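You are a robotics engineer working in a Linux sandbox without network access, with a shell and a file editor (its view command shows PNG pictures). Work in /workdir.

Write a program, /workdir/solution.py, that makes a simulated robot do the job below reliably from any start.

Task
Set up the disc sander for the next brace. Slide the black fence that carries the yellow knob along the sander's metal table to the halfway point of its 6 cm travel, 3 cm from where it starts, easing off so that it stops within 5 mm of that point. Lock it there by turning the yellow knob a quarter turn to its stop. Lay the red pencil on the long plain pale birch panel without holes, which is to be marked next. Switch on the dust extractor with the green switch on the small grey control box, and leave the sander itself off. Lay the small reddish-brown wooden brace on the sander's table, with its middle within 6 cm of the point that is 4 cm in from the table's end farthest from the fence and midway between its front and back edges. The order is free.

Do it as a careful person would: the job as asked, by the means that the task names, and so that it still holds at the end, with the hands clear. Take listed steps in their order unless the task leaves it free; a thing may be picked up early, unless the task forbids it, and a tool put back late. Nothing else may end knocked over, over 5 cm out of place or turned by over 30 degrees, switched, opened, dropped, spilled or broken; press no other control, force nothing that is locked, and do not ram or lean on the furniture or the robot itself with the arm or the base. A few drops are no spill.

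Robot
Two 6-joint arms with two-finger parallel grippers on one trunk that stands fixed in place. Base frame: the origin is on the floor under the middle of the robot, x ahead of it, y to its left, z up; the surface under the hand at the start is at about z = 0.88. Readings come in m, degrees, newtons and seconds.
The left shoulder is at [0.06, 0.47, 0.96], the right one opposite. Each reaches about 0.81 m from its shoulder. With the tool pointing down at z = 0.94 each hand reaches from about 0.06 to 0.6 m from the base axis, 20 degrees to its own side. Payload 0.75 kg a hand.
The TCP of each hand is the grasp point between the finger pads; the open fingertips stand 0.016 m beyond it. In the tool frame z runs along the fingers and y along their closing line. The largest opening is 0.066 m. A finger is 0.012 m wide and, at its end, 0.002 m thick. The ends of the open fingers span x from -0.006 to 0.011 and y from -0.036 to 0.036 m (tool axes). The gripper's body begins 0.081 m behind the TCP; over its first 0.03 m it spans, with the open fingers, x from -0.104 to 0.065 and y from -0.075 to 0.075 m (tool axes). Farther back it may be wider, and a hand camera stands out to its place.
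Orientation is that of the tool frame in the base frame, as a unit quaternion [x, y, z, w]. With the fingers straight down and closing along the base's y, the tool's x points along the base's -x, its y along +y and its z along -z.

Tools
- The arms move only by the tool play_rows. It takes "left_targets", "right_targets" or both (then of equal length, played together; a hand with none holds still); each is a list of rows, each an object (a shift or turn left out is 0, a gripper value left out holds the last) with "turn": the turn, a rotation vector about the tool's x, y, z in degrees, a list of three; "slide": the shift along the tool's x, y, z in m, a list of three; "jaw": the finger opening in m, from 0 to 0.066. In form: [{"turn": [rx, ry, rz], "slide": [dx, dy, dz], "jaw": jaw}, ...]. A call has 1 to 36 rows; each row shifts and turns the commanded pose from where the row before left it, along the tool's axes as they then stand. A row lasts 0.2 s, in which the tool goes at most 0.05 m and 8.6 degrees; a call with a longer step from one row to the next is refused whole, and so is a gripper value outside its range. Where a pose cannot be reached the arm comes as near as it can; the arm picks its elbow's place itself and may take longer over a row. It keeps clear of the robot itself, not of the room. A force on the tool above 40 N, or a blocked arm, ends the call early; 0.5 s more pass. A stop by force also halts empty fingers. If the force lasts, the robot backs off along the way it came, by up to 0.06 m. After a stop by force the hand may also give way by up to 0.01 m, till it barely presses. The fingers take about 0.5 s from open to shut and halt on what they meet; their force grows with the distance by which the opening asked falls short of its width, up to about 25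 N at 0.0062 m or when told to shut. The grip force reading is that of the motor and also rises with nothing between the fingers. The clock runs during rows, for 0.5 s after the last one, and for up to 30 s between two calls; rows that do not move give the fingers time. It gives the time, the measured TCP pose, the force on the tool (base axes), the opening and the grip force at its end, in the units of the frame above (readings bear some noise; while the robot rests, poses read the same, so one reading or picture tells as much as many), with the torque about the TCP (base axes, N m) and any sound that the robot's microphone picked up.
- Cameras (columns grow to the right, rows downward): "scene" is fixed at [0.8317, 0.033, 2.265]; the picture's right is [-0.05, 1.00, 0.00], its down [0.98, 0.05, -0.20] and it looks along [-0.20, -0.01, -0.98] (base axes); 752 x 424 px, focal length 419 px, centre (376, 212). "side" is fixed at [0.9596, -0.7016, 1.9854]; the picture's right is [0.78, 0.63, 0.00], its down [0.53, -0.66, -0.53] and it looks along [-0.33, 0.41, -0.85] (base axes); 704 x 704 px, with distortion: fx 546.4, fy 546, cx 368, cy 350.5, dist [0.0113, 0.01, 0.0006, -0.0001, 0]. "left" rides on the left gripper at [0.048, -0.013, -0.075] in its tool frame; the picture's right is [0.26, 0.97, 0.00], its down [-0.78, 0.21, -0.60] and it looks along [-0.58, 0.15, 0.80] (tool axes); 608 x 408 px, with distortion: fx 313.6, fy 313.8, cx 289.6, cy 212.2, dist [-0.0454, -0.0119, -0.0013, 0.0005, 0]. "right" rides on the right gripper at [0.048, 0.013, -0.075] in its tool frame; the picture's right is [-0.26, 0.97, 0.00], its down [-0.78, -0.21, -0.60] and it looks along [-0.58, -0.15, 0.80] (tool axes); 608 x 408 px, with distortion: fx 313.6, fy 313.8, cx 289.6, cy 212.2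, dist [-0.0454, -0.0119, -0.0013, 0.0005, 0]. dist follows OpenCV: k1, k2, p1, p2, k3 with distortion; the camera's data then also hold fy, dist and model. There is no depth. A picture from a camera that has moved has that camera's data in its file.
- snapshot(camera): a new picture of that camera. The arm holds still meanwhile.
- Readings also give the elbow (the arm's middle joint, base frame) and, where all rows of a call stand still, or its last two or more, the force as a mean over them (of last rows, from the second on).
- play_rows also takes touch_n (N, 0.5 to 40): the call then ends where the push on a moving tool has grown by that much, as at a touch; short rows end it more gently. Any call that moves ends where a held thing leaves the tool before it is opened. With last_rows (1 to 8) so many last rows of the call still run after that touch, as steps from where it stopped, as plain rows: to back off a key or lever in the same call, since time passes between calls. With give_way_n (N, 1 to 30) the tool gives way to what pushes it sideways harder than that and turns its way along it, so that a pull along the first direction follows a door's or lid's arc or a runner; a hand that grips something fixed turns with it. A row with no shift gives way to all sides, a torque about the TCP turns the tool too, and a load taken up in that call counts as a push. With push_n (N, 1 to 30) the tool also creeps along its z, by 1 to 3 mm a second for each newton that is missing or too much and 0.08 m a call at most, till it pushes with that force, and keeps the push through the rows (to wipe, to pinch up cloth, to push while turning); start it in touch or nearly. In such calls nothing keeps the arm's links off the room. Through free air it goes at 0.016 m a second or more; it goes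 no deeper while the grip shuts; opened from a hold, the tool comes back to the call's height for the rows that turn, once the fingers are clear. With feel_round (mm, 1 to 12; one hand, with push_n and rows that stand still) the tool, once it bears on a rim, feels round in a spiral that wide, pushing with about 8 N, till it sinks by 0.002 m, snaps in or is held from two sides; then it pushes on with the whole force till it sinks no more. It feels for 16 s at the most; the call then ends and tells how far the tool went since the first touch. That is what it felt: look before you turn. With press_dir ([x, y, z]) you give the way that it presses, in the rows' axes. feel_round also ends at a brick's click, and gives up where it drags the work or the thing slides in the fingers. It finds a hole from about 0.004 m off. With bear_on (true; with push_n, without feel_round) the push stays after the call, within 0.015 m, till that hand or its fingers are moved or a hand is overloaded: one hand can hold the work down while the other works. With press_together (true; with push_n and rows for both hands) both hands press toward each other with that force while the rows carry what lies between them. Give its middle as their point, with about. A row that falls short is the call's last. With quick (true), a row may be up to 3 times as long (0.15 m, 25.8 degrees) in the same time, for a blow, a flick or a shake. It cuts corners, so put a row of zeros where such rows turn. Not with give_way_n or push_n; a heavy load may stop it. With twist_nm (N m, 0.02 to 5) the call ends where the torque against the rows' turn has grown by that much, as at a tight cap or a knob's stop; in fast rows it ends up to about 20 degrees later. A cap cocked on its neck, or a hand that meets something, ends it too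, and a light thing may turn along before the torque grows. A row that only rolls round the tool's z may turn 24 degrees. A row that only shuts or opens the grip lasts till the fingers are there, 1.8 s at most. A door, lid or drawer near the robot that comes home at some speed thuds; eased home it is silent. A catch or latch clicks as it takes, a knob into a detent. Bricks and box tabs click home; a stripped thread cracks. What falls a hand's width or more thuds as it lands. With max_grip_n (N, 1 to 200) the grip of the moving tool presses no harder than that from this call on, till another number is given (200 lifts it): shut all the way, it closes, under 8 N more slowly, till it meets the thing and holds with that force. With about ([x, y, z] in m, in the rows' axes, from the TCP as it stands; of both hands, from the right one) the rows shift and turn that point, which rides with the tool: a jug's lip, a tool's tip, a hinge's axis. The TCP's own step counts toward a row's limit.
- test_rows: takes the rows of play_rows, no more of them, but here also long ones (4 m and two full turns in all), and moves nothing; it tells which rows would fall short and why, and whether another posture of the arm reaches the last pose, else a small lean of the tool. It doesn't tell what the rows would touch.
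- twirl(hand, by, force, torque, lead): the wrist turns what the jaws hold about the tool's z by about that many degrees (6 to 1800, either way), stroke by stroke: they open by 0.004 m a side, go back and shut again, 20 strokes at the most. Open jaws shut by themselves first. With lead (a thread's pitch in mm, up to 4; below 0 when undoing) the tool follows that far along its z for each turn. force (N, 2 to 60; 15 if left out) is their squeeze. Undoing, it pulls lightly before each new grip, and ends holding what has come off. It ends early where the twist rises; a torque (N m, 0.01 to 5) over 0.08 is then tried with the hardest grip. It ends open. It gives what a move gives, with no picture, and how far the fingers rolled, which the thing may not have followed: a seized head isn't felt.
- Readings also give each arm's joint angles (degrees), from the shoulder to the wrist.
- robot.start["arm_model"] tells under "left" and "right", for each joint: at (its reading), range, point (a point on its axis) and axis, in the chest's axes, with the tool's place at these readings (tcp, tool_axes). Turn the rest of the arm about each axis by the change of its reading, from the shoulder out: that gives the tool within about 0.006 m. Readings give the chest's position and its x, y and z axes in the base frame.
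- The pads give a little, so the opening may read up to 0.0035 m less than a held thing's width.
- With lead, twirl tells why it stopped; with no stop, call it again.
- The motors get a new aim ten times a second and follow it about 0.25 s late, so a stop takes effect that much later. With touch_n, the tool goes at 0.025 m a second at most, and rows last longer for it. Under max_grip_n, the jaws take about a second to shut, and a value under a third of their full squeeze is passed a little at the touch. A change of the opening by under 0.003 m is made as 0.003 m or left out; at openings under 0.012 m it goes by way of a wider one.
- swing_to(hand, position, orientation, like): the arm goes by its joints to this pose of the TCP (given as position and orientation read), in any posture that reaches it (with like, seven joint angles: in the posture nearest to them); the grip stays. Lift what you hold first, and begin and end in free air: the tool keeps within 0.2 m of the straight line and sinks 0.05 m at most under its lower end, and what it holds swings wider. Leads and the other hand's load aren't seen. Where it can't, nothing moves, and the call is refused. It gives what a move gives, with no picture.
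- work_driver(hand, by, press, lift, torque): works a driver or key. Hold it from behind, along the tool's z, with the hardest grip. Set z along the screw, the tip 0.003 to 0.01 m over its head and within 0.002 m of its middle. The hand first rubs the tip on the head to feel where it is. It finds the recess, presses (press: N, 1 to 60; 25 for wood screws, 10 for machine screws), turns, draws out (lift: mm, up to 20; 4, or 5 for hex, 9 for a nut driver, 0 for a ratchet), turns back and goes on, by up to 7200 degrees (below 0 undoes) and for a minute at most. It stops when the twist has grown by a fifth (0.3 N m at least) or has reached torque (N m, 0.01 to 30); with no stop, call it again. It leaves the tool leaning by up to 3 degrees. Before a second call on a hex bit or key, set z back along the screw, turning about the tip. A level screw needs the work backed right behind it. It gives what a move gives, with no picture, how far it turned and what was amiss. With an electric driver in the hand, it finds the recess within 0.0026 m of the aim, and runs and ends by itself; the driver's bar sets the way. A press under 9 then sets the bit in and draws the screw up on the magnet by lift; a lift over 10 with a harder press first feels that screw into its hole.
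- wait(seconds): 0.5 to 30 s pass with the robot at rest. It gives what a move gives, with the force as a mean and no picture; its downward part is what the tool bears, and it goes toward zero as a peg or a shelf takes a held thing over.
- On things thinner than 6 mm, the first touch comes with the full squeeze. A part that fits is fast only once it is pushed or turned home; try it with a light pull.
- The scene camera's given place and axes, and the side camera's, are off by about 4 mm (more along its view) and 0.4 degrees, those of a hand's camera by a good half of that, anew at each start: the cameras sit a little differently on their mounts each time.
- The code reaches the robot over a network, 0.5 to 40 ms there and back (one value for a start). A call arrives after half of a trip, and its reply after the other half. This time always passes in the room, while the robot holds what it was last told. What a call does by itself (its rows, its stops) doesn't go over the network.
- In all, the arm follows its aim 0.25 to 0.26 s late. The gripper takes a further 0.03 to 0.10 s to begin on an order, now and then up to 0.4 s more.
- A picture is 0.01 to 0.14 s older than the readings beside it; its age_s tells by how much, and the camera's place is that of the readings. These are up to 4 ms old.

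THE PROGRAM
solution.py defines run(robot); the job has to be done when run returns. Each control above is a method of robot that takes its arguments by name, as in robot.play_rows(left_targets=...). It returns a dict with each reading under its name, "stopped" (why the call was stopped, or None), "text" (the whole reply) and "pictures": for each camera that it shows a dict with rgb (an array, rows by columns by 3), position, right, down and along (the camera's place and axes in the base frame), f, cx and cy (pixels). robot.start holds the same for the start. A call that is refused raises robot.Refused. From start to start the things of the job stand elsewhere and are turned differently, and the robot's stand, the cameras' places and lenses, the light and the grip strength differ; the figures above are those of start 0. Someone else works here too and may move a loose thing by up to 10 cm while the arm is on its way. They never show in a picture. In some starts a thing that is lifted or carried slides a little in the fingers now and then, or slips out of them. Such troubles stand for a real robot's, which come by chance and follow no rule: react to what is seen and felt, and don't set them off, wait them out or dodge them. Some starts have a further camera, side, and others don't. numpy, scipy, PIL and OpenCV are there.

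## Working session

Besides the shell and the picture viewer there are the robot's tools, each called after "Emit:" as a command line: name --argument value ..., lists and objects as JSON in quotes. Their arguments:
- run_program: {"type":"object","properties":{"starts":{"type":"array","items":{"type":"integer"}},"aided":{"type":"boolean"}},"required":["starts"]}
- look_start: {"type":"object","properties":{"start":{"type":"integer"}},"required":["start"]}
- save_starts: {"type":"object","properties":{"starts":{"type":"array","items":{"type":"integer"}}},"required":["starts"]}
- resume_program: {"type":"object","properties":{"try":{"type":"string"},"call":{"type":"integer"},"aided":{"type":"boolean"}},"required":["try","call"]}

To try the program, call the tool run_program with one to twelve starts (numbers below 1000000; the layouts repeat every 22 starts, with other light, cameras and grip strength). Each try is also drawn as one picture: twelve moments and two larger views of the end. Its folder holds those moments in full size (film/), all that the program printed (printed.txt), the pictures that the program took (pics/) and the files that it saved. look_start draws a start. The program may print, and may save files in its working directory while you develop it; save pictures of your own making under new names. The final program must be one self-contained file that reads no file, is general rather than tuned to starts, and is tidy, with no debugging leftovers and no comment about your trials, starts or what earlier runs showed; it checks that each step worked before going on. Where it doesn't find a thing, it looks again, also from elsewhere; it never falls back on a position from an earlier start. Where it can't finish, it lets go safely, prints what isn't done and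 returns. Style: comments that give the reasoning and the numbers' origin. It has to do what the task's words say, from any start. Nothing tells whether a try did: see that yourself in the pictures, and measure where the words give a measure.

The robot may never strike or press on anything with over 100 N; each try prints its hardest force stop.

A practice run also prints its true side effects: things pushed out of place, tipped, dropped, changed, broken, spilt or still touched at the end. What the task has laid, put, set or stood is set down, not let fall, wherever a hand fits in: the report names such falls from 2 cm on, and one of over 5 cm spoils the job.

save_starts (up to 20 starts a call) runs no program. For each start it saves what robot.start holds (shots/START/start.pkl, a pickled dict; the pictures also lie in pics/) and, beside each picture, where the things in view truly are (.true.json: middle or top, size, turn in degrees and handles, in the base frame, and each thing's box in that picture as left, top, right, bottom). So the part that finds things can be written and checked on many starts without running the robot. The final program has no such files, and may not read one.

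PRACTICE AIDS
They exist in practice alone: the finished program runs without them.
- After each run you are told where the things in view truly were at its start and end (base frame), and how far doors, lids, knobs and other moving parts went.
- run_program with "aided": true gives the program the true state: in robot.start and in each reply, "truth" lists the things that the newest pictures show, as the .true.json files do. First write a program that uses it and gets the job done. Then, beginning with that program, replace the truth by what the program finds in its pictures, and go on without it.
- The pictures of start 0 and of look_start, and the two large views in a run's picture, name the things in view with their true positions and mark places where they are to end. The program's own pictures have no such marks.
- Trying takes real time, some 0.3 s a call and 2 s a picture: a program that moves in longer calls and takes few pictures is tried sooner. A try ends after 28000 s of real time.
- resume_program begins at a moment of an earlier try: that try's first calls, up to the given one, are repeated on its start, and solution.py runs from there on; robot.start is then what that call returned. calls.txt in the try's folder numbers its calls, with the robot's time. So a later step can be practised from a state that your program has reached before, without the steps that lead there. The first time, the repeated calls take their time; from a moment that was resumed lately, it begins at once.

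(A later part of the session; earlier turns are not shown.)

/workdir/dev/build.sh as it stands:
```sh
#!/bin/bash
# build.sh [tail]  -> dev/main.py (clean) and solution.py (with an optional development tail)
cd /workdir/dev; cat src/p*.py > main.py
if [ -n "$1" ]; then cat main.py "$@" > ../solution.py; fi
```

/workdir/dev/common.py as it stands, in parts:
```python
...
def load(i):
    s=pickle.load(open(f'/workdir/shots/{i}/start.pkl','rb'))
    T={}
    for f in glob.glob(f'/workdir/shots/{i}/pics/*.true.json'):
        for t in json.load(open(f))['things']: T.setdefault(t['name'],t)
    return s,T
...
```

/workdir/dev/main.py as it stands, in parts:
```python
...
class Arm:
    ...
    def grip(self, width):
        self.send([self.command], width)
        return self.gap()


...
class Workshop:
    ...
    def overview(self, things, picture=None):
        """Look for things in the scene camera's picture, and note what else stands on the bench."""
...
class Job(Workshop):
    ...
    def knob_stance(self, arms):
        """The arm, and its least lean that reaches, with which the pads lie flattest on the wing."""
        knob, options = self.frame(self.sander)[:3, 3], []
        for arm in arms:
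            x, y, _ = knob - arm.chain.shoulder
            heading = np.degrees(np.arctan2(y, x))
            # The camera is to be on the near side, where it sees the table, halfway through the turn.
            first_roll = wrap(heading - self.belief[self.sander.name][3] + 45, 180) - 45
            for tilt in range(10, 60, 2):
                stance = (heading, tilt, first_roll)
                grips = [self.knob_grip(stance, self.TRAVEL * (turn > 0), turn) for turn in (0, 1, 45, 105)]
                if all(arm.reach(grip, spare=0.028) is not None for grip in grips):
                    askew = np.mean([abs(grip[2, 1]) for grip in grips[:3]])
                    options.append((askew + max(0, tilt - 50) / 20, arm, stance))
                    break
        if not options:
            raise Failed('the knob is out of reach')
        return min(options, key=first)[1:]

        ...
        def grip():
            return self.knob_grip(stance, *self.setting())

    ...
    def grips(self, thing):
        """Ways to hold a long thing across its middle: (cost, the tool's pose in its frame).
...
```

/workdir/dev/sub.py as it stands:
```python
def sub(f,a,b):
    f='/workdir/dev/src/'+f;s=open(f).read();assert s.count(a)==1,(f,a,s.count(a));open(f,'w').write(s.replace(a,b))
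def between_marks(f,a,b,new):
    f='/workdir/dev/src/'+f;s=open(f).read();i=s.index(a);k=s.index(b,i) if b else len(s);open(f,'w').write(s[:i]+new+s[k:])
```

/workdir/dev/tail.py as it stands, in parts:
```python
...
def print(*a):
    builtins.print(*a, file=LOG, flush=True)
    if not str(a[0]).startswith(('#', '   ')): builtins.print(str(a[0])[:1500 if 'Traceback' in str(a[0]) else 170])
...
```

```bash
cd /workdir/dev; cp main.py main_34of34.py; cat > /tmp/t4.py <<'EOF'
from sub import *
sub('p7.py', '''                    askew = np.mean([abs(grip[2, 1]) for grip in grips[:3]])
                    options.append((askew + max(0, tilt - 50) / 20, arm, stance))
''', '''                    # The more the closing line slopes, the sooner the pads ride off the upright wing.
                    options.append((np.mean([abs(grip[2, 1]) for grip in grips[:3]]), arm, stance))
''')
EOF
PYTHONPATH=. python /tmp/t4.py; ./build.sh; diff main.py main_34of34.py
cat > /tmp/st2.py <<'EOF'
import sys,pickle,glob,collections,os; sys.path.insert(0,'/workdir/dev')
import main, main_34of34 as old
from multiprocessing import Pool
def one(f):
    st=pickle.load(open(f,'rb'))
    class R:
        start=st; Refused=RuntimeError
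    job=main.Job(R()); job.overview([job.sander], st['pictures']['scene'])
    a=job.knob_stance(job.arms); b=old.Job.knob_stance(job,job.arms)
    s=int(f.split('/')[-2]); lay=s%22
    grp={20:'+.05',21:'+.05',9:'-.15'}.get(lay, '0' if lay in (0,1,4,8,12,13,14,18) else '-.05')
    return grp,b[0].name,a[0].name,a[1][1],s
if __name__=='__main__':
    r=Pool(2).map(one,sorted(glob.glob('/workdir/shots/*/start.pkl')))
    print(collections.Counter(x[:3] for x in r)); print([x for x in r if x[0]=='-.05' and 'right' in x[1:3]])
EOF
OMP_NUM_THREADS=1 timeout 560 python /tmp/st2.py
```

```text
1437,1438c1437,1438
<                     # The more the closing line slopes, the sooner the pads ride off the upright wing.
<                     options.append((np.mean([abs(grip[2, 1]) for grip in grips[:3]]), arm, stance))
---
>                     askew = np.mean([abs(grip[2, 1]) for grip in grips[:3]])
>                     options.append((askew + max(0, tilt - 50) / 20, arm, stance))
Counter({('-.05', 'left', 'left'): 64, ('0', 'left', 'left'): 49, ('-.15', 'right', 'right'): 11, ('+.05', 'left', 'left'): 10, ('-.05', 'right', 'left'): 6})
[('-.05', 'right', 'left', 52, 205), ('-.05', 'right', 'left', 52, 223), ('-.05', 'right', 'left', 52, 239), ('-.05', 'right', 'left', 52, 248), ('-.05', 'right', 'left', 52, 281), ('-.05', 'right', 'left', 52, 39)]
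```

```bash
cd /workdir; cp dev/main.py solution.py; md5sum solution.py; tail -5 solution.py
```

```text
c87535ff10666041b30ea2b8521d5c3d  solution.py
                    print(f'Trying to {name}: {trouble}')
                job.clear_hands()
    for name in steps:
        if name not in done:
            print(f'Not done: {name}')
```

Emit:
run_program --starts '[2000,2002,2004,2005,2007,2009,2011,2012,2014,2017,2019,2021]'

```text
start 2000: the program ran to its end; ended at 215 s after 123 calls; force stops 0; side effects: none; picture: runs/039_start2000/film.png
truly, at the start (base frame, m): sander fence middle [0.496, 0.098, 1.072], slid to 0.0 (shut 0.0, open 0.06); fence lock middle [0.483, 0.099, 1.098], turned to 0.0 degrees (shut 0.0, open 90.0); pencil middle [0.378, -0.321, 0.884], turned -82.0 degrees; birch back panel middle [0.816, -0.295, 0.884], turned -1.0 degrees; extractor switch middle [0.607, 0.32, 0.957], turned to -22.0 degrees (shut -22.0, open 22.0); hardwood brace middle [0.441, -0.282, 0.895], turned -91.0 degrees; sander table top [0.493, -0.015, 1.062], turned -90.0 degrees; tape measure middle [0.3, -0.45, 0.913], turned -90.0 degrees
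truly, at the end (base frame, m): sander fence middle [0.496, 0.068, 1.072], slid to 0.03 (shut 0.0, open 0.06); fence lock middle [0.483, 0.069, 1.098], turned to 90.0 degrees (shut 0.0, open 90.0); pencil middle [0.578, -0.287, 0.893], turned -76.0 degrees; birch back panel middle [0.816, -0.295, 0.884], turned -1.0 degrees; extractor switch middle [0.593, 0.32, 0.957], turned to 22.0 degrees (shut -22.0, open 22.0); hardwood brace middle [0.488, -0.022, 1.077], turned -119.0 degrees; sander table top [0.493, -0.015, 1.062], turned -90.0 degrees; tape measure middle [0.3, -0.45, 0.913], turned -90.0 degrees
truly, parts that move: sander fence slides from 0 (shut) to 60 (open) mm: 0 at the start, 0 to 30 on the way, 30 at the end; fence lock turns from 0 (shut) to 90 (open) degrees: 0 at the start, 0 to 90 on the way, 90 at the end; extractor switch turns from -22 (shut) to 22 (open) degrees: -22 at the start, -22 to 22 on the way, 22 at the end; sander switch turns from -22 (shut) to 22 (open) degrees: -22 at the start, -22 to -22 on the way, -22 at the end; sanding disc turns from 0 (shut) to 360 (open) degrees: -0 at the start, -0 to -0 on the way, -0 at the end

start 2002: the program ran to its end; ended at 201 s after 116 calls; force stops 0; side effects: none; picture: runs/039_start2002/film.png
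truly, at the start (base frame, m): sander fence middle [0.496, 0.048, 1.072], slid to 0.0 (shut 0.0, open 0.06); fence lock middle [0.483, 0.049, 1.098], turned to 0.0 degrees (shut 0.0, open 90.0); pencil middle [0.369, -0.256, 0.884], turned -103.0 degrees; birch back panel middle [0.816, -0.345, 0.884], turned -1.0 degrees; extractor switch middle [0.607, 0.27, 0.957], turned to -22.0 degrees (shut -22.0, open 22.0); hardwood brace middle [0.45, -0.27, 0.895], turned -90.0 degrees; sander table top [0.493, -0.065, 1.062], turned -90.0 degrees; tape measure middle [0.3, -0.5, 0.913], turned -90.0 degrees
truly, at the end (base frame, m): sander fence middle [0.496, 0.018, 1.072], slid to 0.03 (shut 0.0, open 0.06); fence lock middle [0.483, 0.019, 1.098], turned to 90.0 degrees (shut 0.0, open 90.0); pencil middle [0.579, -0.337, 0.893], turned -106.0 degrees; birch back panel middle [0.814, -0.344, 0.884], turned -2.0 degrees; extractor switch middle [0.593, 0.27, 0.957], turned to 21.6 degrees (shut -22.0, open 22.0); hardwood brace middle [0.489, -0.081, 1.077], turned -119.0 degrees; sander table top [0.493, -0.065, 1.062], turned -90.0 degrees; tape measure middle [0.3, -0.5, 0.913], turned -90.0 degrees
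truly, parts that move: sander fence slides from 0 (shut) to 60 (open) mm: 0 at the start, 0 to 30.1 on the way, 30 at the end; fence lock turns from 0 (shut) to 90 (open) degrees: 0 at the start, 0 to 90 on the way, 90 at the end; extractor switch turns from -22 (shut) to 22 (open) degrees: -22 at the start, -22 to 21.6 on the way, 21.6 at the end; sander switch turns from -22 (shut) to 22 (open) degrees: -22 at the start, -22 to -22 on the way, -22 at the end; sanding disc turns from 0 (shut) to 360 (open) degrees: -0 at the start, -0 to -0 on the way, -0 at the end

start 2004: the program ran to its end; ended at 214 s after 124 calls; force stops 0; side effects: none; picture: runs/039_start2004/film.png
truly, at the start (base frame, m): sander fence middle [0.496, -0.002, 1.072], slid to 0.0 (shut 0.0, open 0.06); fence lock middle [0.483, -0.001, 1.098], turned to 0.0 degrees (shut 0.0, open 90.0); pencil middle [0.37, -0.371, 0.884], turned -102.0 degrees; birch back panel middle [0.816, -0.395, 0.884], turned -1.0 degrees; extractor switch middle [0.607, 0.22, 0.957], turned to -22.0 degrees (shut -22.0, open 22.0); hardwood brace middle [0.432, -0.346, 0.895], turned 100.0 degrees; sander table top [0.493, -0.115, 1.062], turned -90.0 degrees; tape measure middle [0.3, -0.55, 0.913], turned -90.0 degrees
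truly, at the end (base frame, m): sander fence middle [0.496, -0.031, 1.072], slid to 0.0291 (shut 0.0, open 0.06); fence lock middle [0.483, -0.03, 1.098], turned to 90.0 degrees (shut 0.0, open 90.0); pencil middle [0.58, -0.379, 0.893], turned -108.0 degrees; birch back panel middle [0.815, -0.394, 0.884], turned -2.0 degrees; extractor switch middle [0.593, 0.22, 0.957], turned to 22.0 degrees (shut -22.0, open 22.0); hardwood brace middle [0.487, -0.123, 1.077], turned 60.0 degrees; sander table top [0.493, -0.115, 1.062], turned -90.0 degrees; tape measure middle [0.3, -0.55, 0.913], turned -90.0 degrees
truly, parts that move: sander fence slides from 0 (shut) to 60 (open) mm: 0 at the start, 0 to 32.2 on the way, 29.1 at the end; fence lock turns from 0 (shut) to 90 (open) degrees: 0 at the start, 0 to 90 on the way, 90 at the end; extractor switch turns from -22 (shut) to 22 (open) degrees: -22 at the start, -22 to 22 on the way, 22 at the end; sander switch turns from -22 (shut) to 22 (open) degrees: -22 at the start, -22 to -22 on the way, -22 at the end; sanding disc turns from 0 (shut) to 360 (open) degrees: -0 at the start, -0 to -0 on the way, -0 at the end

start 2005: the program ran to its end; ended at 230 s after 131 calls; force stops 0; side effects: none; picture: runs/039_start2005/film.png
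truly, at the start (base frame, m): sander fence middle [0.496, -0.002, 1.072], slid to 0.0 (shut 0.0, open 0.06); fence lock middle [0.483, -0.001, 1.098], turned to 0.0 degrees (shut 0.0, open 90.0); pencil middle [0.331, -0.169, 0.884], turned 18.0 degrees; birch back panel middle [0.816, -0.395, 0.884], turned -1.0 degrees; extractor switch middle [0.607, 0.22, 0.957], turned to -22.0 degrees (shut -22.0, open 22.0); hardwood brace middle [0.44, -0.426, 0.895], turned -6.0 degrees; sander table top [0.493, -0.115, 1.062], turned -90.0 degrees; tape measure middle [0.3, -0.55, 0.913], turned -90.0 degrees
truly, at the end (base frame, m): sander fence middle [0.496, -0.031, 1.072], slid to 0.029 (shut 0.0, open 0.06); fence lock middle [0.483, -0.03, 1.098], turned to 90.0 degrees (shut 0.0, open 90.0); pencil middle [0.582, -0.389, 0.893], turned -75.0 degrees; birch back panel middle [0.815, -0.395, 0.884], turned -1.0 degrees; extractor switch middle [0.593, 0.22, 0.957], turned to 21.3 degrees (shut -22.0, open 22.0); hardwood brace middle [0.487, -0.141, 1.077], turned 60.0 degrees; sander table top [0.493, -0.115, 1.062], turned -90.0 degrees; tape measure middle [0.3, -0.55, 0.913], turned -90.0 degrees
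truly, parts that move: sander fence slides from 0 (shut) to 60 (open) mm: 0 at the start, 0 to 31.2 on the way, 29 at the end; fence lock turns from 0 (shut) to 90 (open) degrees: 0 at the start, 0 to 90 on the way, 90 at the end; extractor switch turns from -22 (shut) to 22 (open) degrees: -22 at the start, -22 to 21.3 on the way, 21.3 at the end; sander switch turns from -22 (shut) to 22 (open) degrees: -22 at the start, -22 to -22 on the way, -22 at the end; sanding disc turns from 0 (shut) to 360 (open) degrees: -0 at the start, -0 to -0 on the way, -0 at the end

start 2007: the program ran to its end; ended at 212 s after 120 calls; force stops 0; side effects: none; picture: runs/039_start2007/film.png
truly, at the start (base frame, m): sander fence middle [0.496, -0.002, 1.072], slid to 0.0 (shut 0.0, open 0.06); fence lock middle [0.483, -0.001, 1.098], turned to 0.0 degrees (shut 0.0, open 90.0); pencil middle [0.286, -0.307, 0.884], turned 82.0 degrees; birch back panel middle [0.816, -0.395, 0.884], turned -1.0 degrees; extractor switch middle [0.607, 0.22, 0.957], turned to -22.0 degrees (shut -22.0, open 22.0); hardwood brace middle [0.45, -0.385, 0.895], turned 72.0 degrees; sander table top [0.493, -0.115, 1.062], turned -90.0 degrees; tape measure middle [0.3, -0.55, 0.913], turned -90.0 degrees
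truly, at the end (base frame, m): sander fence middle [0.496, -0.03, 1.072], slid to 0.0284 (shut 0.0, open 0.06); fence lock middle [0.483, -0.029, 1.098], turned to 90.0 degrees (shut 0.0, open 90.0); pencil middle [0.574, -0.402, 0.893], turned 75.0 degrees; birch back panel middle [0.816, -0.395, 0.884], turned -2.0 degrees; extractor switch middle [0.593, 0.22, 0.957], turned to 22.0 degrees (shut -22.0, open 22.0); hardwood brace middle [0.489, -0.131, 1.077], turned 61.0 degrees; sander table top [0.493, -0.115, 1.062], turned -90.0 degrees; tape measure middle [0.3, -0.55, 0.913], turned -90.0 degrees
truly, parts that move: sander fence slides from 0 (shut) to 60 (open) mm: 0 at the start, 0 to 31.2 on the way, 28.4 at the end; fence lock turns from 0 (shut) to 90 (open) degrees: 0 at the start, 0 to 90 on the way, 90 at the end; extractor switch turns from -22 (shut) to 22 (open) degrees: -22 at the start, -22 to 22 on the way, 22 at the end; sander switch turns from -22 (shut) to 22 (open) degrees: -22 at the start, -22 to -22 on the way, -22 at the end; sanding disc turns from 0 (shut) to 360 (open) degrees: -0 at the start, -0 to -0 on the way, -0 at the end

start 2009: the program ran to its end; ended at 243 s after 140 calls; force stops 0; side effects: none; picture: runs/039_start2009/film.png
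truly, at the start (base frame, m): sander fence middle [0.496, -0.002, 1.072], slid to 0.0 (shut 0.0, open 0.06); fence lock middle [0.483, -0.001, 1.098], turned to 0.0 degrees (shut 0.0, open 90.0); pencil middle [0.301, -0.354, 0.884], turned -95.0 degrees; birch back panel middle [0.816, -0.395, 0.884], turned -1.0 degrees; extractor switch middle [0.607, 0.22, 0.957], turned to -22.0 degrees (shut -22.0, open 22.0); hardwood brace middle [0.43, -0.416, 0.895], turned 49.0 degrees; sander table top [0.493, -0.115, 1.062], turned -90.0 degrees; tape measure middle [0.3, -0.55, 0.913], turned -90.0 degrees
truly, at the end (base frame, m): sander fence middle [0.496, -0.032, 1.072], slid to 0.0303 (shut 0.0, open 0.06); fence lock middle [0.483, -0.031, 1.098], turned to 90.0 degrees (shut 0.0, open 90.0); pencil middle [0.577, -0.386, 0.893], turned -104.0 degrees; birch back panel middle [0.816, -0.395, 0.884], turned -2.0 degrees; extractor switch middle [0.593, 0.22, 0.957], turned to 22.0 degrees (shut -22.0, open 22.0); hardwood brace middle [0.489, -0.137, 1.077], turned 60.0 degrees; sander table top [0.493, -0.115, 1.062], turned -90.0 degrees; tape measure middle [0.3, -0.55, 0.913], turned -90.0 degrees
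truly, parts that move: sander fence slides from 0 (shut) to 60 (open) mm: 0 at the start, 0 to 30.3 on the way, 30.3 at the end; fence lock turns from 0 (shut) to 90 (open) degrees: 0 at the start, 0 to 90 on the way, 90 at the end; extractor switch turns from -22 (shut) to 22 (open) degrees: -22 at the start, -22 to 22 on the way, 22 at the end; sanding disc turns from 0 (shut) to 360 (open) degrees: -0 at the start, -0 to -0 on the way, -0 at the end; sander switch turns from -22 (shut) to 22 (open) degrees: -22 at the start, -22 to -22 on the way, -22 at the end; blast gate slides from 0 (shut) to 70 (open) mm: 0 at the start, 0 to 0 on the way, 0 at the end
Trying to set and lock the fence: the left arm was stopped: stopped in row 3 (left hand): the held thing left the tool; the commanded pose is now the measured one

start 2011: the program ran to its end; ended at 229 s after 123 calls; force stops 0; side effects: none; picture: runs/039_start2011/film.png
truly, at the start (base frame, m): sander fence middle [0.496, -0.102, 1.072], slid to 0.0 (shut 0.0, open 0.06); fence lock middle [0.483, -0.101, 1.098], turned to 0.0 degrees (shut 0.0, open 90.0); pencil middle [0.253, -0.508, 0.884], turned 102.0 degrees; birch back panel middle [0.816, -0.495, 0.884], turned -1.0 degrees; extractor switch middle [0.607, 0.12, 0.957], turned to -22.0 degrees (shut -22.0, open 22.0); hardwood brace middle [0.438, -0.496, 0.895], turned -168.0 degrees; sander table top [0.493, -0.215, 1.062], turned -90.0 degrees; tape measure middle [0.3, -0.65, 0.913], turned -90.0 degrees; sanding disc middle [0.551, -0.18, 1.07], turned to -0.0 degrees (shut 0.0, open 360.0); sander switch middle [0.61, -0.18, 1.159], turned to -22.0 degrees (shut -22.0, open 22.0)
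truly, at the end (base frame, m): sander fence middle [0.496, -0.133, 1.072], slid to 0.0318 (shut 0.0, open 0.06); fence lock middle [0.483, -0.132, 1.098], turned to 90.0 degrees (shut 0.0, open 90.0); pencil middle [0.58, -0.495, 0.893], turned 104.0 degrees; birch back panel middle [0.816, -0.495, 0.884], turned -1.0 degrees; extractor switch middle [0.593, 0.12, 0.957], turned to 21.2 degrees (shut -22.0, open 22.0); hardwood brace middle [0.489, -0.225, 1.077], turned -120.0 degrees; sander table top [0.492, -0.215, 1.062], turned -90.0 degrees; tape measure middle [0.3, -0.65, 0.913], turned -90.0 degrees; sanding disc middle [0.551, -0.18, 1.07], turned to -0.0 degrees (shut 0.0, open 360.0); sander switch middle [0.61, -0.18, 1.159], turned to -22.0 degrees (shut -22.0, open 22.0)
truly, parts that move: sander fence slides from 0 (shut) to 60 (open) mm: 0 at the start, 0 to 31.8 on the way, 31.8 at the end; fence lock turns from 0 (shut) to 90 (open) degrees: 0 at the start, 0 to 90 on the way, 90 at the end; extractor switch turns from -22 (shut) to 22 (open) degrees: -22 at the start, -22 to 21.2 on the way, 21.2 at the end; sanding disc turns from 0 (shut) to 360 (open) degrees: -0 at the start, -0 to -0 on the way, -0 at the end; sander switch turns from -22 (shut) to 22 (open) degrees: -22 at the start, -22 to -22 on the way, -22 at the end

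start 2012: the program ran to its end; ended at 265 s after 144 calls; force stops 0; side effects: none; picture: runs/039_start2012/film.png
truly, at the start (base frame, m): sander fence middle [0.496, -0.002, 1.072], slid to 0.0 (shut 0.0, open 0.06); fence lock middle [0.483, -0.001, 1.098], turned to 0.0 degrees (shut 0.0, open 90.0); pencil middle [0.296, -0.254, 0.884], turned -27.0 degrees; birch back panel middle [0.816, -0.395, 0.884], turned -1.0 degrees; extractor switch middle [0.607, 0.22, 0.957], turned to -22.0 degrees (shut -22.0, open 22.0); hardwood brace middle [0.441, -0.387, 0.895], turned -136.0 degrees; sander table top [0.493, -0.115, 1.062], turned -90.0 degrees; tape measure middle [0.3, -0.55, 0.913], turned -90.0 degrees
truly, at the end (base frame, m): sander fence middle [0.496, -0.03, 1.072], slid to 0.0285 (shut 0.0, open 0.06); fence lock middle [0.483, -0.029, 1.098], turned to 90.0 degrees (shut 0.0, open 90.0); pencil middle [0.578, -0.387, 0.893], turned -77.0 degrees; birch back panel middle [0.816, -0.395, 0.884], turned -1.0 degrees; extractor switch middle [0.593, 0.22, 0.957], turned to 22.0 degrees (shut -22.0, open 22.0); hardwood brace middle [0.485, -0.125, 1.077], turned -120.0 degrees; sander table top [0.493, -0.115, 1.062], turned -90.0 degrees; tape measure middle [0.3, -0.55, 0.913], turned -90.0 degrees
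truly, parts that move: sander fence slides from 0 (shut) to 60 (open) mm: 0 at the start, 0 to 32.7 on the way, 28.5 at the end; fence lock turns from 0 (shut) to 90 (open) degrees: 0 at the start, 0 to 90 on the way, 90 at the end; extractor switch turns from -22 (shut) to 22 (open) degrees: -22 at the start, -22 to 22 on the way, 22 at the end; sander switch turns from -22 (shut) to 22 (open) degrees: -22 at the start, -22 to -22 on the way, -22 at the end; sanding disc turns from 0 (shut) to 360 (open) degrees: -0 at the start, -0 to -0 on the way, -0 at the end
Carrying the brace: the right arm was stopped: stopped in row 12 (right hand): the held thing left the tool; the commanded pose is now the measured one
Trying to lay the brace on the sander's table: the brace slipped out of the fingers

start 2014: the program ran to its end; ended at 209 s after 117 calls; force stops 0; side effects: none; picture: runs/039_start2014/film.png
truly, at the start (base frame, m): sander fence middle [0.496, 0.048, 1.072], slid to 0.0 (shut 0.0, open 0.06); fence lock middle [0.483, 0.049, 1.098], turned to 0.0 degrees (shut 0.0, open 90.0); pencil middle [0.306, -0.289, 0.884], turned 19.0 degrees; birch back panel middle [0.816, -0.345, 0.884], turned -1.0 degrees; extractor switch middle [0.607, 0.27, 0.957], turned to -22.0 degrees (shut -22.0, open 22.0); hardwood brace middle [0.456, -0.364, 0.895], turned -120.0 degrees; sander table top [0.493, -0.065, 1.062], turned -90.0 degrees; tape measure middle [0.3, -0.5, 0.913], turned -90.0 degrees
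truly, at the end (base frame, m): sander fence middle [0.496, 0.018, 1.072], slid to 0.0306 (shut 0.0, open 0.06); fence lock middle [0.483, 0.019, 1.098], turned to 90.0 degrees (shut 0.0, open 90.0); pencil middle [0.575, -0.346, 0.893], turned 72.0 degrees; birch back panel middle [0.816, -0.345, 0.884], turned -2.0 degrees; extractor switch middle [0.593, 0.27, 0.957], turned to 21.8 degrees (shut -22.0, open 22.0); hardwood brace middle [0.484, -0.096, 1.077], turned -121.0 degrees; sander table top [0.493, -0.065, 1.062], turned -90.0 degrees; tape measure middle [0.3, -0.5, 0.913], turned -90.0 degrees
truly, parts that move: sander fence slides from 0 (shut) to 60 (open) mm: 0 at the start, 0 to 30.6 on the way, 30.6 at the end; fence lock turns from 0 (shut) to 90 (open) degrees: 0 at the start, 0 to 90 on the way, 90 at the end; extractor switch turns from -22 (shut) to 22 (open) degrees: -22 at the start, -22 to 21.8 on the way, 21.8 at the end; sander switch turns from -22 (shut) to 22 (open) degrees: -22 at the start, -22 to -22 on the way, -22 at the end; sanding disc turns from 0 (shut) to 360 (open) degrees: -0 at the start, -0 to -0 on the way, -0 at the end; blast gate slides from 0 (shut) to 70 (open) mm: 0 at the start, 0 to 0 on the way, 0 at the end

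start 2017: the program ran to its end; ended at 226 s after 127 calls; force stops 0; side effects: none; picture: runs/039_start2017/film.png
truly, at the start (base frame, m): sander fence middle [0.496, -0.002, 1.072], slid to 0.0 (shut 0.0, open 0.06); fence lock middle [0.483, -0.001, 1.098], turned to 0.0 degrees (shut 0.0, open 90.0); pencil middle [0.304, -0.326, 0.884], turned 3.0 degrees; birch back panel middle [0.816, -0.395, 0.884], turned -1.0 degrees; extractor switch middle [0.607, 0.22, 0.957], turned to -22.0 degrees (shut -22.0, open 22.0); hardwood brace middle [0.44, -0.341, 0.895], turned -91.0 degrees; sander table top [0.493, -0.115, 1.062], turned -90.0 degrees; tape measure middle [0.3, -0.55, 0.913], turned -90.0 degrees
truly, at the end (base frame, m): sander fence middle [0.496, -0.031, 1.072], slid to 0.029 (shut 0.0, open 0.06); fence lock middle [0.483, -0.03, 1.098], turned to 90.0 degrees (shut 0.0, open 90.0); pencil middle [0.568, -0.381, 0.893], turned -79.0 degrees; birch back panel middle [0.816, -0.395, 0.884], turned -2.0 degrees; extractor switch middle [0.593, 0.22, 0.957], turned to 22.0 degrees (shut -22.0, open 22.0); hardwood brace middle [0.489, -0.132, 1.077], turned -119.0 degrees; sander table top [0.493, -0.115, 1.062], turned -90.0 degrees; tape measure middle [0.3, -0.55, 0.913], turned -90.0 degrees
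truly, parts that move: sander fence slides from 0 (shut) to 60 (open) mm: 0 at the start, 0 to 32.7 on the way, 29 at the end; fence lock turns from 0 (shut) to 90 (open) degrees: 0 at the start, 0 to 90 on the way, 90 at the end; extractor switch turns from -22 (shut) to 22 (open) degrees: -22 at the start, -22 to 22 on the way, 22 at the end; sander switch turns from -22 (shut) to 22 (open) degrees: -22 at the start, -22 to -22 on the way, -22 at the end; sanding disc turns from 0 (shut) to 360 (open) degrees: -0 at the start, -0 to -0 on the way, -0 at the end; blast gate slides from 0 (shut) to 70 (open) mm: 0 at the start, 0 to 0 on the way, 0 at the end

start 2019: the program ran to its end; ended at 220 s after 128 calls; force stops 0; side effects: none; picture: runs/039_start2019/film.png
truly, at the start (base frame, m): sander fence middle [0.496, -0.002, 1.072], slid to 0.0 (shut 0.0, open 0.06); fence lock middle [0.483, -0.001, 1.098], turned to 0.0 degrees (shut 0.0, open 90.0); pencil middle [0.301, -0.332, 0.884], turned -76.0 degrees; birch back panel middle [0.816, -0.395, 0.884], turned -1.0 degrees; extractor switch middle [0.607, 0.22, 0.957], turned to -22.0 degrees (shut -22.0, open 22.0); hardwood brace middle [0.471, -0.329, 0.895], turned 88.0 degrees; sander table top [0.493, -0.115, 1.062], turned -90.0 degrees; tape measure middle [0.3, -0.55, 0.913], turned -90.0 degrees
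truly, at the end (base frame, m): sander fence middle [0.496, -0.03, 1.072], slid to 0.0285 (shut 0.0, open 0.06); fence lock middle [0.483, -0.029, 1.098], turned to 90.0 degrees (shut 0.0, open 90.0); pencil middle [0.577, -0.39, 0.893], turned -105.0 degrees; birch back panel middle [0.816, -0.395, 0.884], turned -2.0 degrees; extractor switch middle [0.593, 0.22, 0.957], turned to 21.1 degrees (shut -22.0, open 22.0); hardwood brace middle [0.487, -0.128, 1.077], turned 61.0 degrees; sander table top [0.493, -0.115, 1.062], turned -90.0 degrees; tape measure middle [0.3, -0.55, 0.913], turned -90.0 degrees
truly, parts that move: sander fence slides from 0 (shut) to 60 (open) mm: 0 at the start, 0 to 32 on the way, 28.5 at the end; fence lock turns from 0 (shut) to 90 (open) degrees: 0 at the start, 0 to 90 on the way, 90 at the end; extractor switch turns from -22 (shut) to 22 (open) degrees: -22 at the start, -22 to 21.1 on the way, 21.1 at the end; sander switch turns from -22 (shut) to 22 (open) degrees: -22 at the start, -22 to -22 on the way, -22 at the end; sanding disc turns from 0 (shut) to 360 (open) degrees: -0 at the start, -0 to -0 on the way, -0 at the end

start 2021: the program ran to its end; ended at 212 s after 119 calls; force stops 0; side effects: none; picture: runs/039_start2021/film.png
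truly, at the start (base frame, m): sander fence middle [0.496, -0.002, 1.072], slid to 0.0 (shut 0.0, open 0.06); fence lock middle [0.483, -0.001, 1.098], turned to 0.0 degrees (shut 0.0, open 90.0); pencil middle [0.355, -0.395, 0.884], turned 117.0 degrees; birch back panel middle [0.816, -0.395, 0.884], turned -1.0 degrees; extractor switch middle [0.607, 0.22, 0.957], turned to -22.0 degrees (shut -22.0, open 22.0); hardwood brace middle [0.458, -0.347, 0.895], turned 104.0 degrees; sander table top [0.493, -0.115, 1.062], turned -90.0 degrees; tape measure middle [0.3, -0.55, 0.913], turned -90.0 degrees
truly, at the end (base frame, m): sander fence middle [0.496, -0.032, 1.072], slid to 0.0301 (shut 0.0, open 0.06); fence lock middle [0.483, -0.031, 1.098], turned to 90.0 degrees (shut 0.0, open 90.0); pencil middle [0.58, -0.395, 0.893], turned 102.0 degrees; birch back panel middle [0.814, -0.395, 0.884], turned -1.0 degrees; extractor switch middle [0.593, 0.22, 0.957], turned to 21.1 degrees (shut -22.0, open 22.0); hardwood brace middle [0.486, -0.131, 1.077], turned 60.0 degrees; sander table top [0.493, -0.115, 1.062], turned -90.0 degrees; tape measure middle [0.3, -0.55, 0.913], turned -90.0 degrees
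truly, parts that move: sander fence slides from 0 (shut) to 60 (open) mm: 0 at the start, 0 to 31.5 on the way, 30.1 at the end; fence lock turns from 0 (shut) to 90 (open) degrees: 0 at the start, 0 to 90 on the way, 90 at the end; extractor switch turns from -22 (shut) to 22 (open) degrees: -22 at the start, -22 to 21.1 on the way, 21.1 at the end; sander switch turns from -22 (shut) to 22 (open) degrees: -22 at the start, -22 to -22 on the way, -22 at the end; sanding disc turns from 0 (shut) to 360 (open) degrees: -0 at the start, -0 to -0 on the way, -0 at the end
```

View /workdir/runs/039_start2012/film.png

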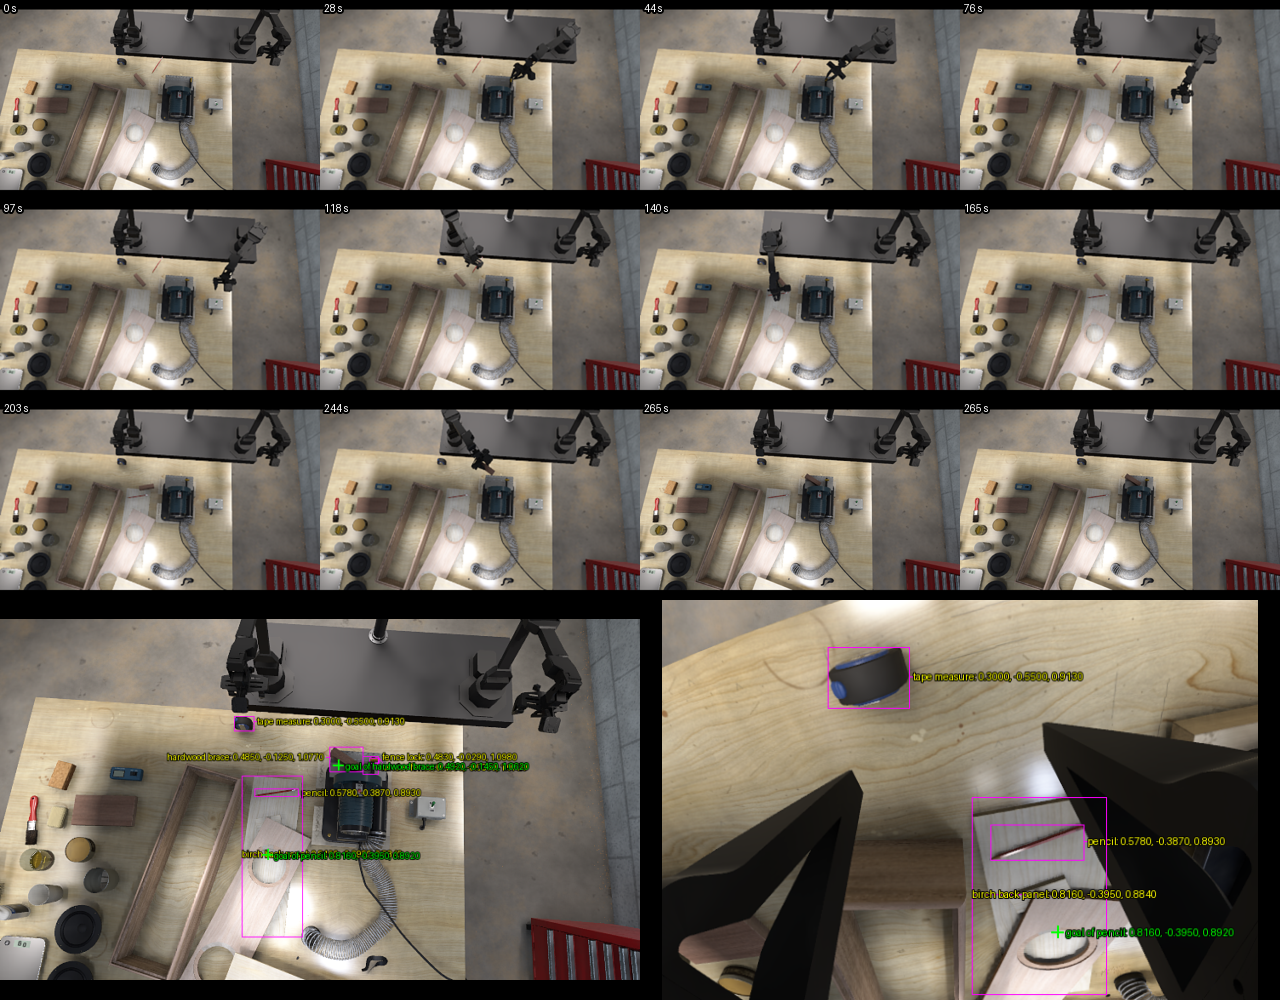

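```bash
cd /workdir; md5sum solution.py runs/039_start2012/solution.py; grep -c -E "truth|pickle|open\(|imwrite|development" solution.py; grep -n "^import\|^from" solution.py
```

```text
c87535ff10666041b30ea2b8521d5c3d  solution.py
c87535ff10666041b30ea2b8521d5c3d  runs/039_start2012/solution.py
0
11:import copy
12:import functools
13:import itertools
15:import cv2
16:import numpy as np
17:from numpy.linalg import inv, norm
18:from scipy.ndimage import gaussian_filter1d, maximum_filter1d
19:from scipy.spatial.transform import Rotation
```

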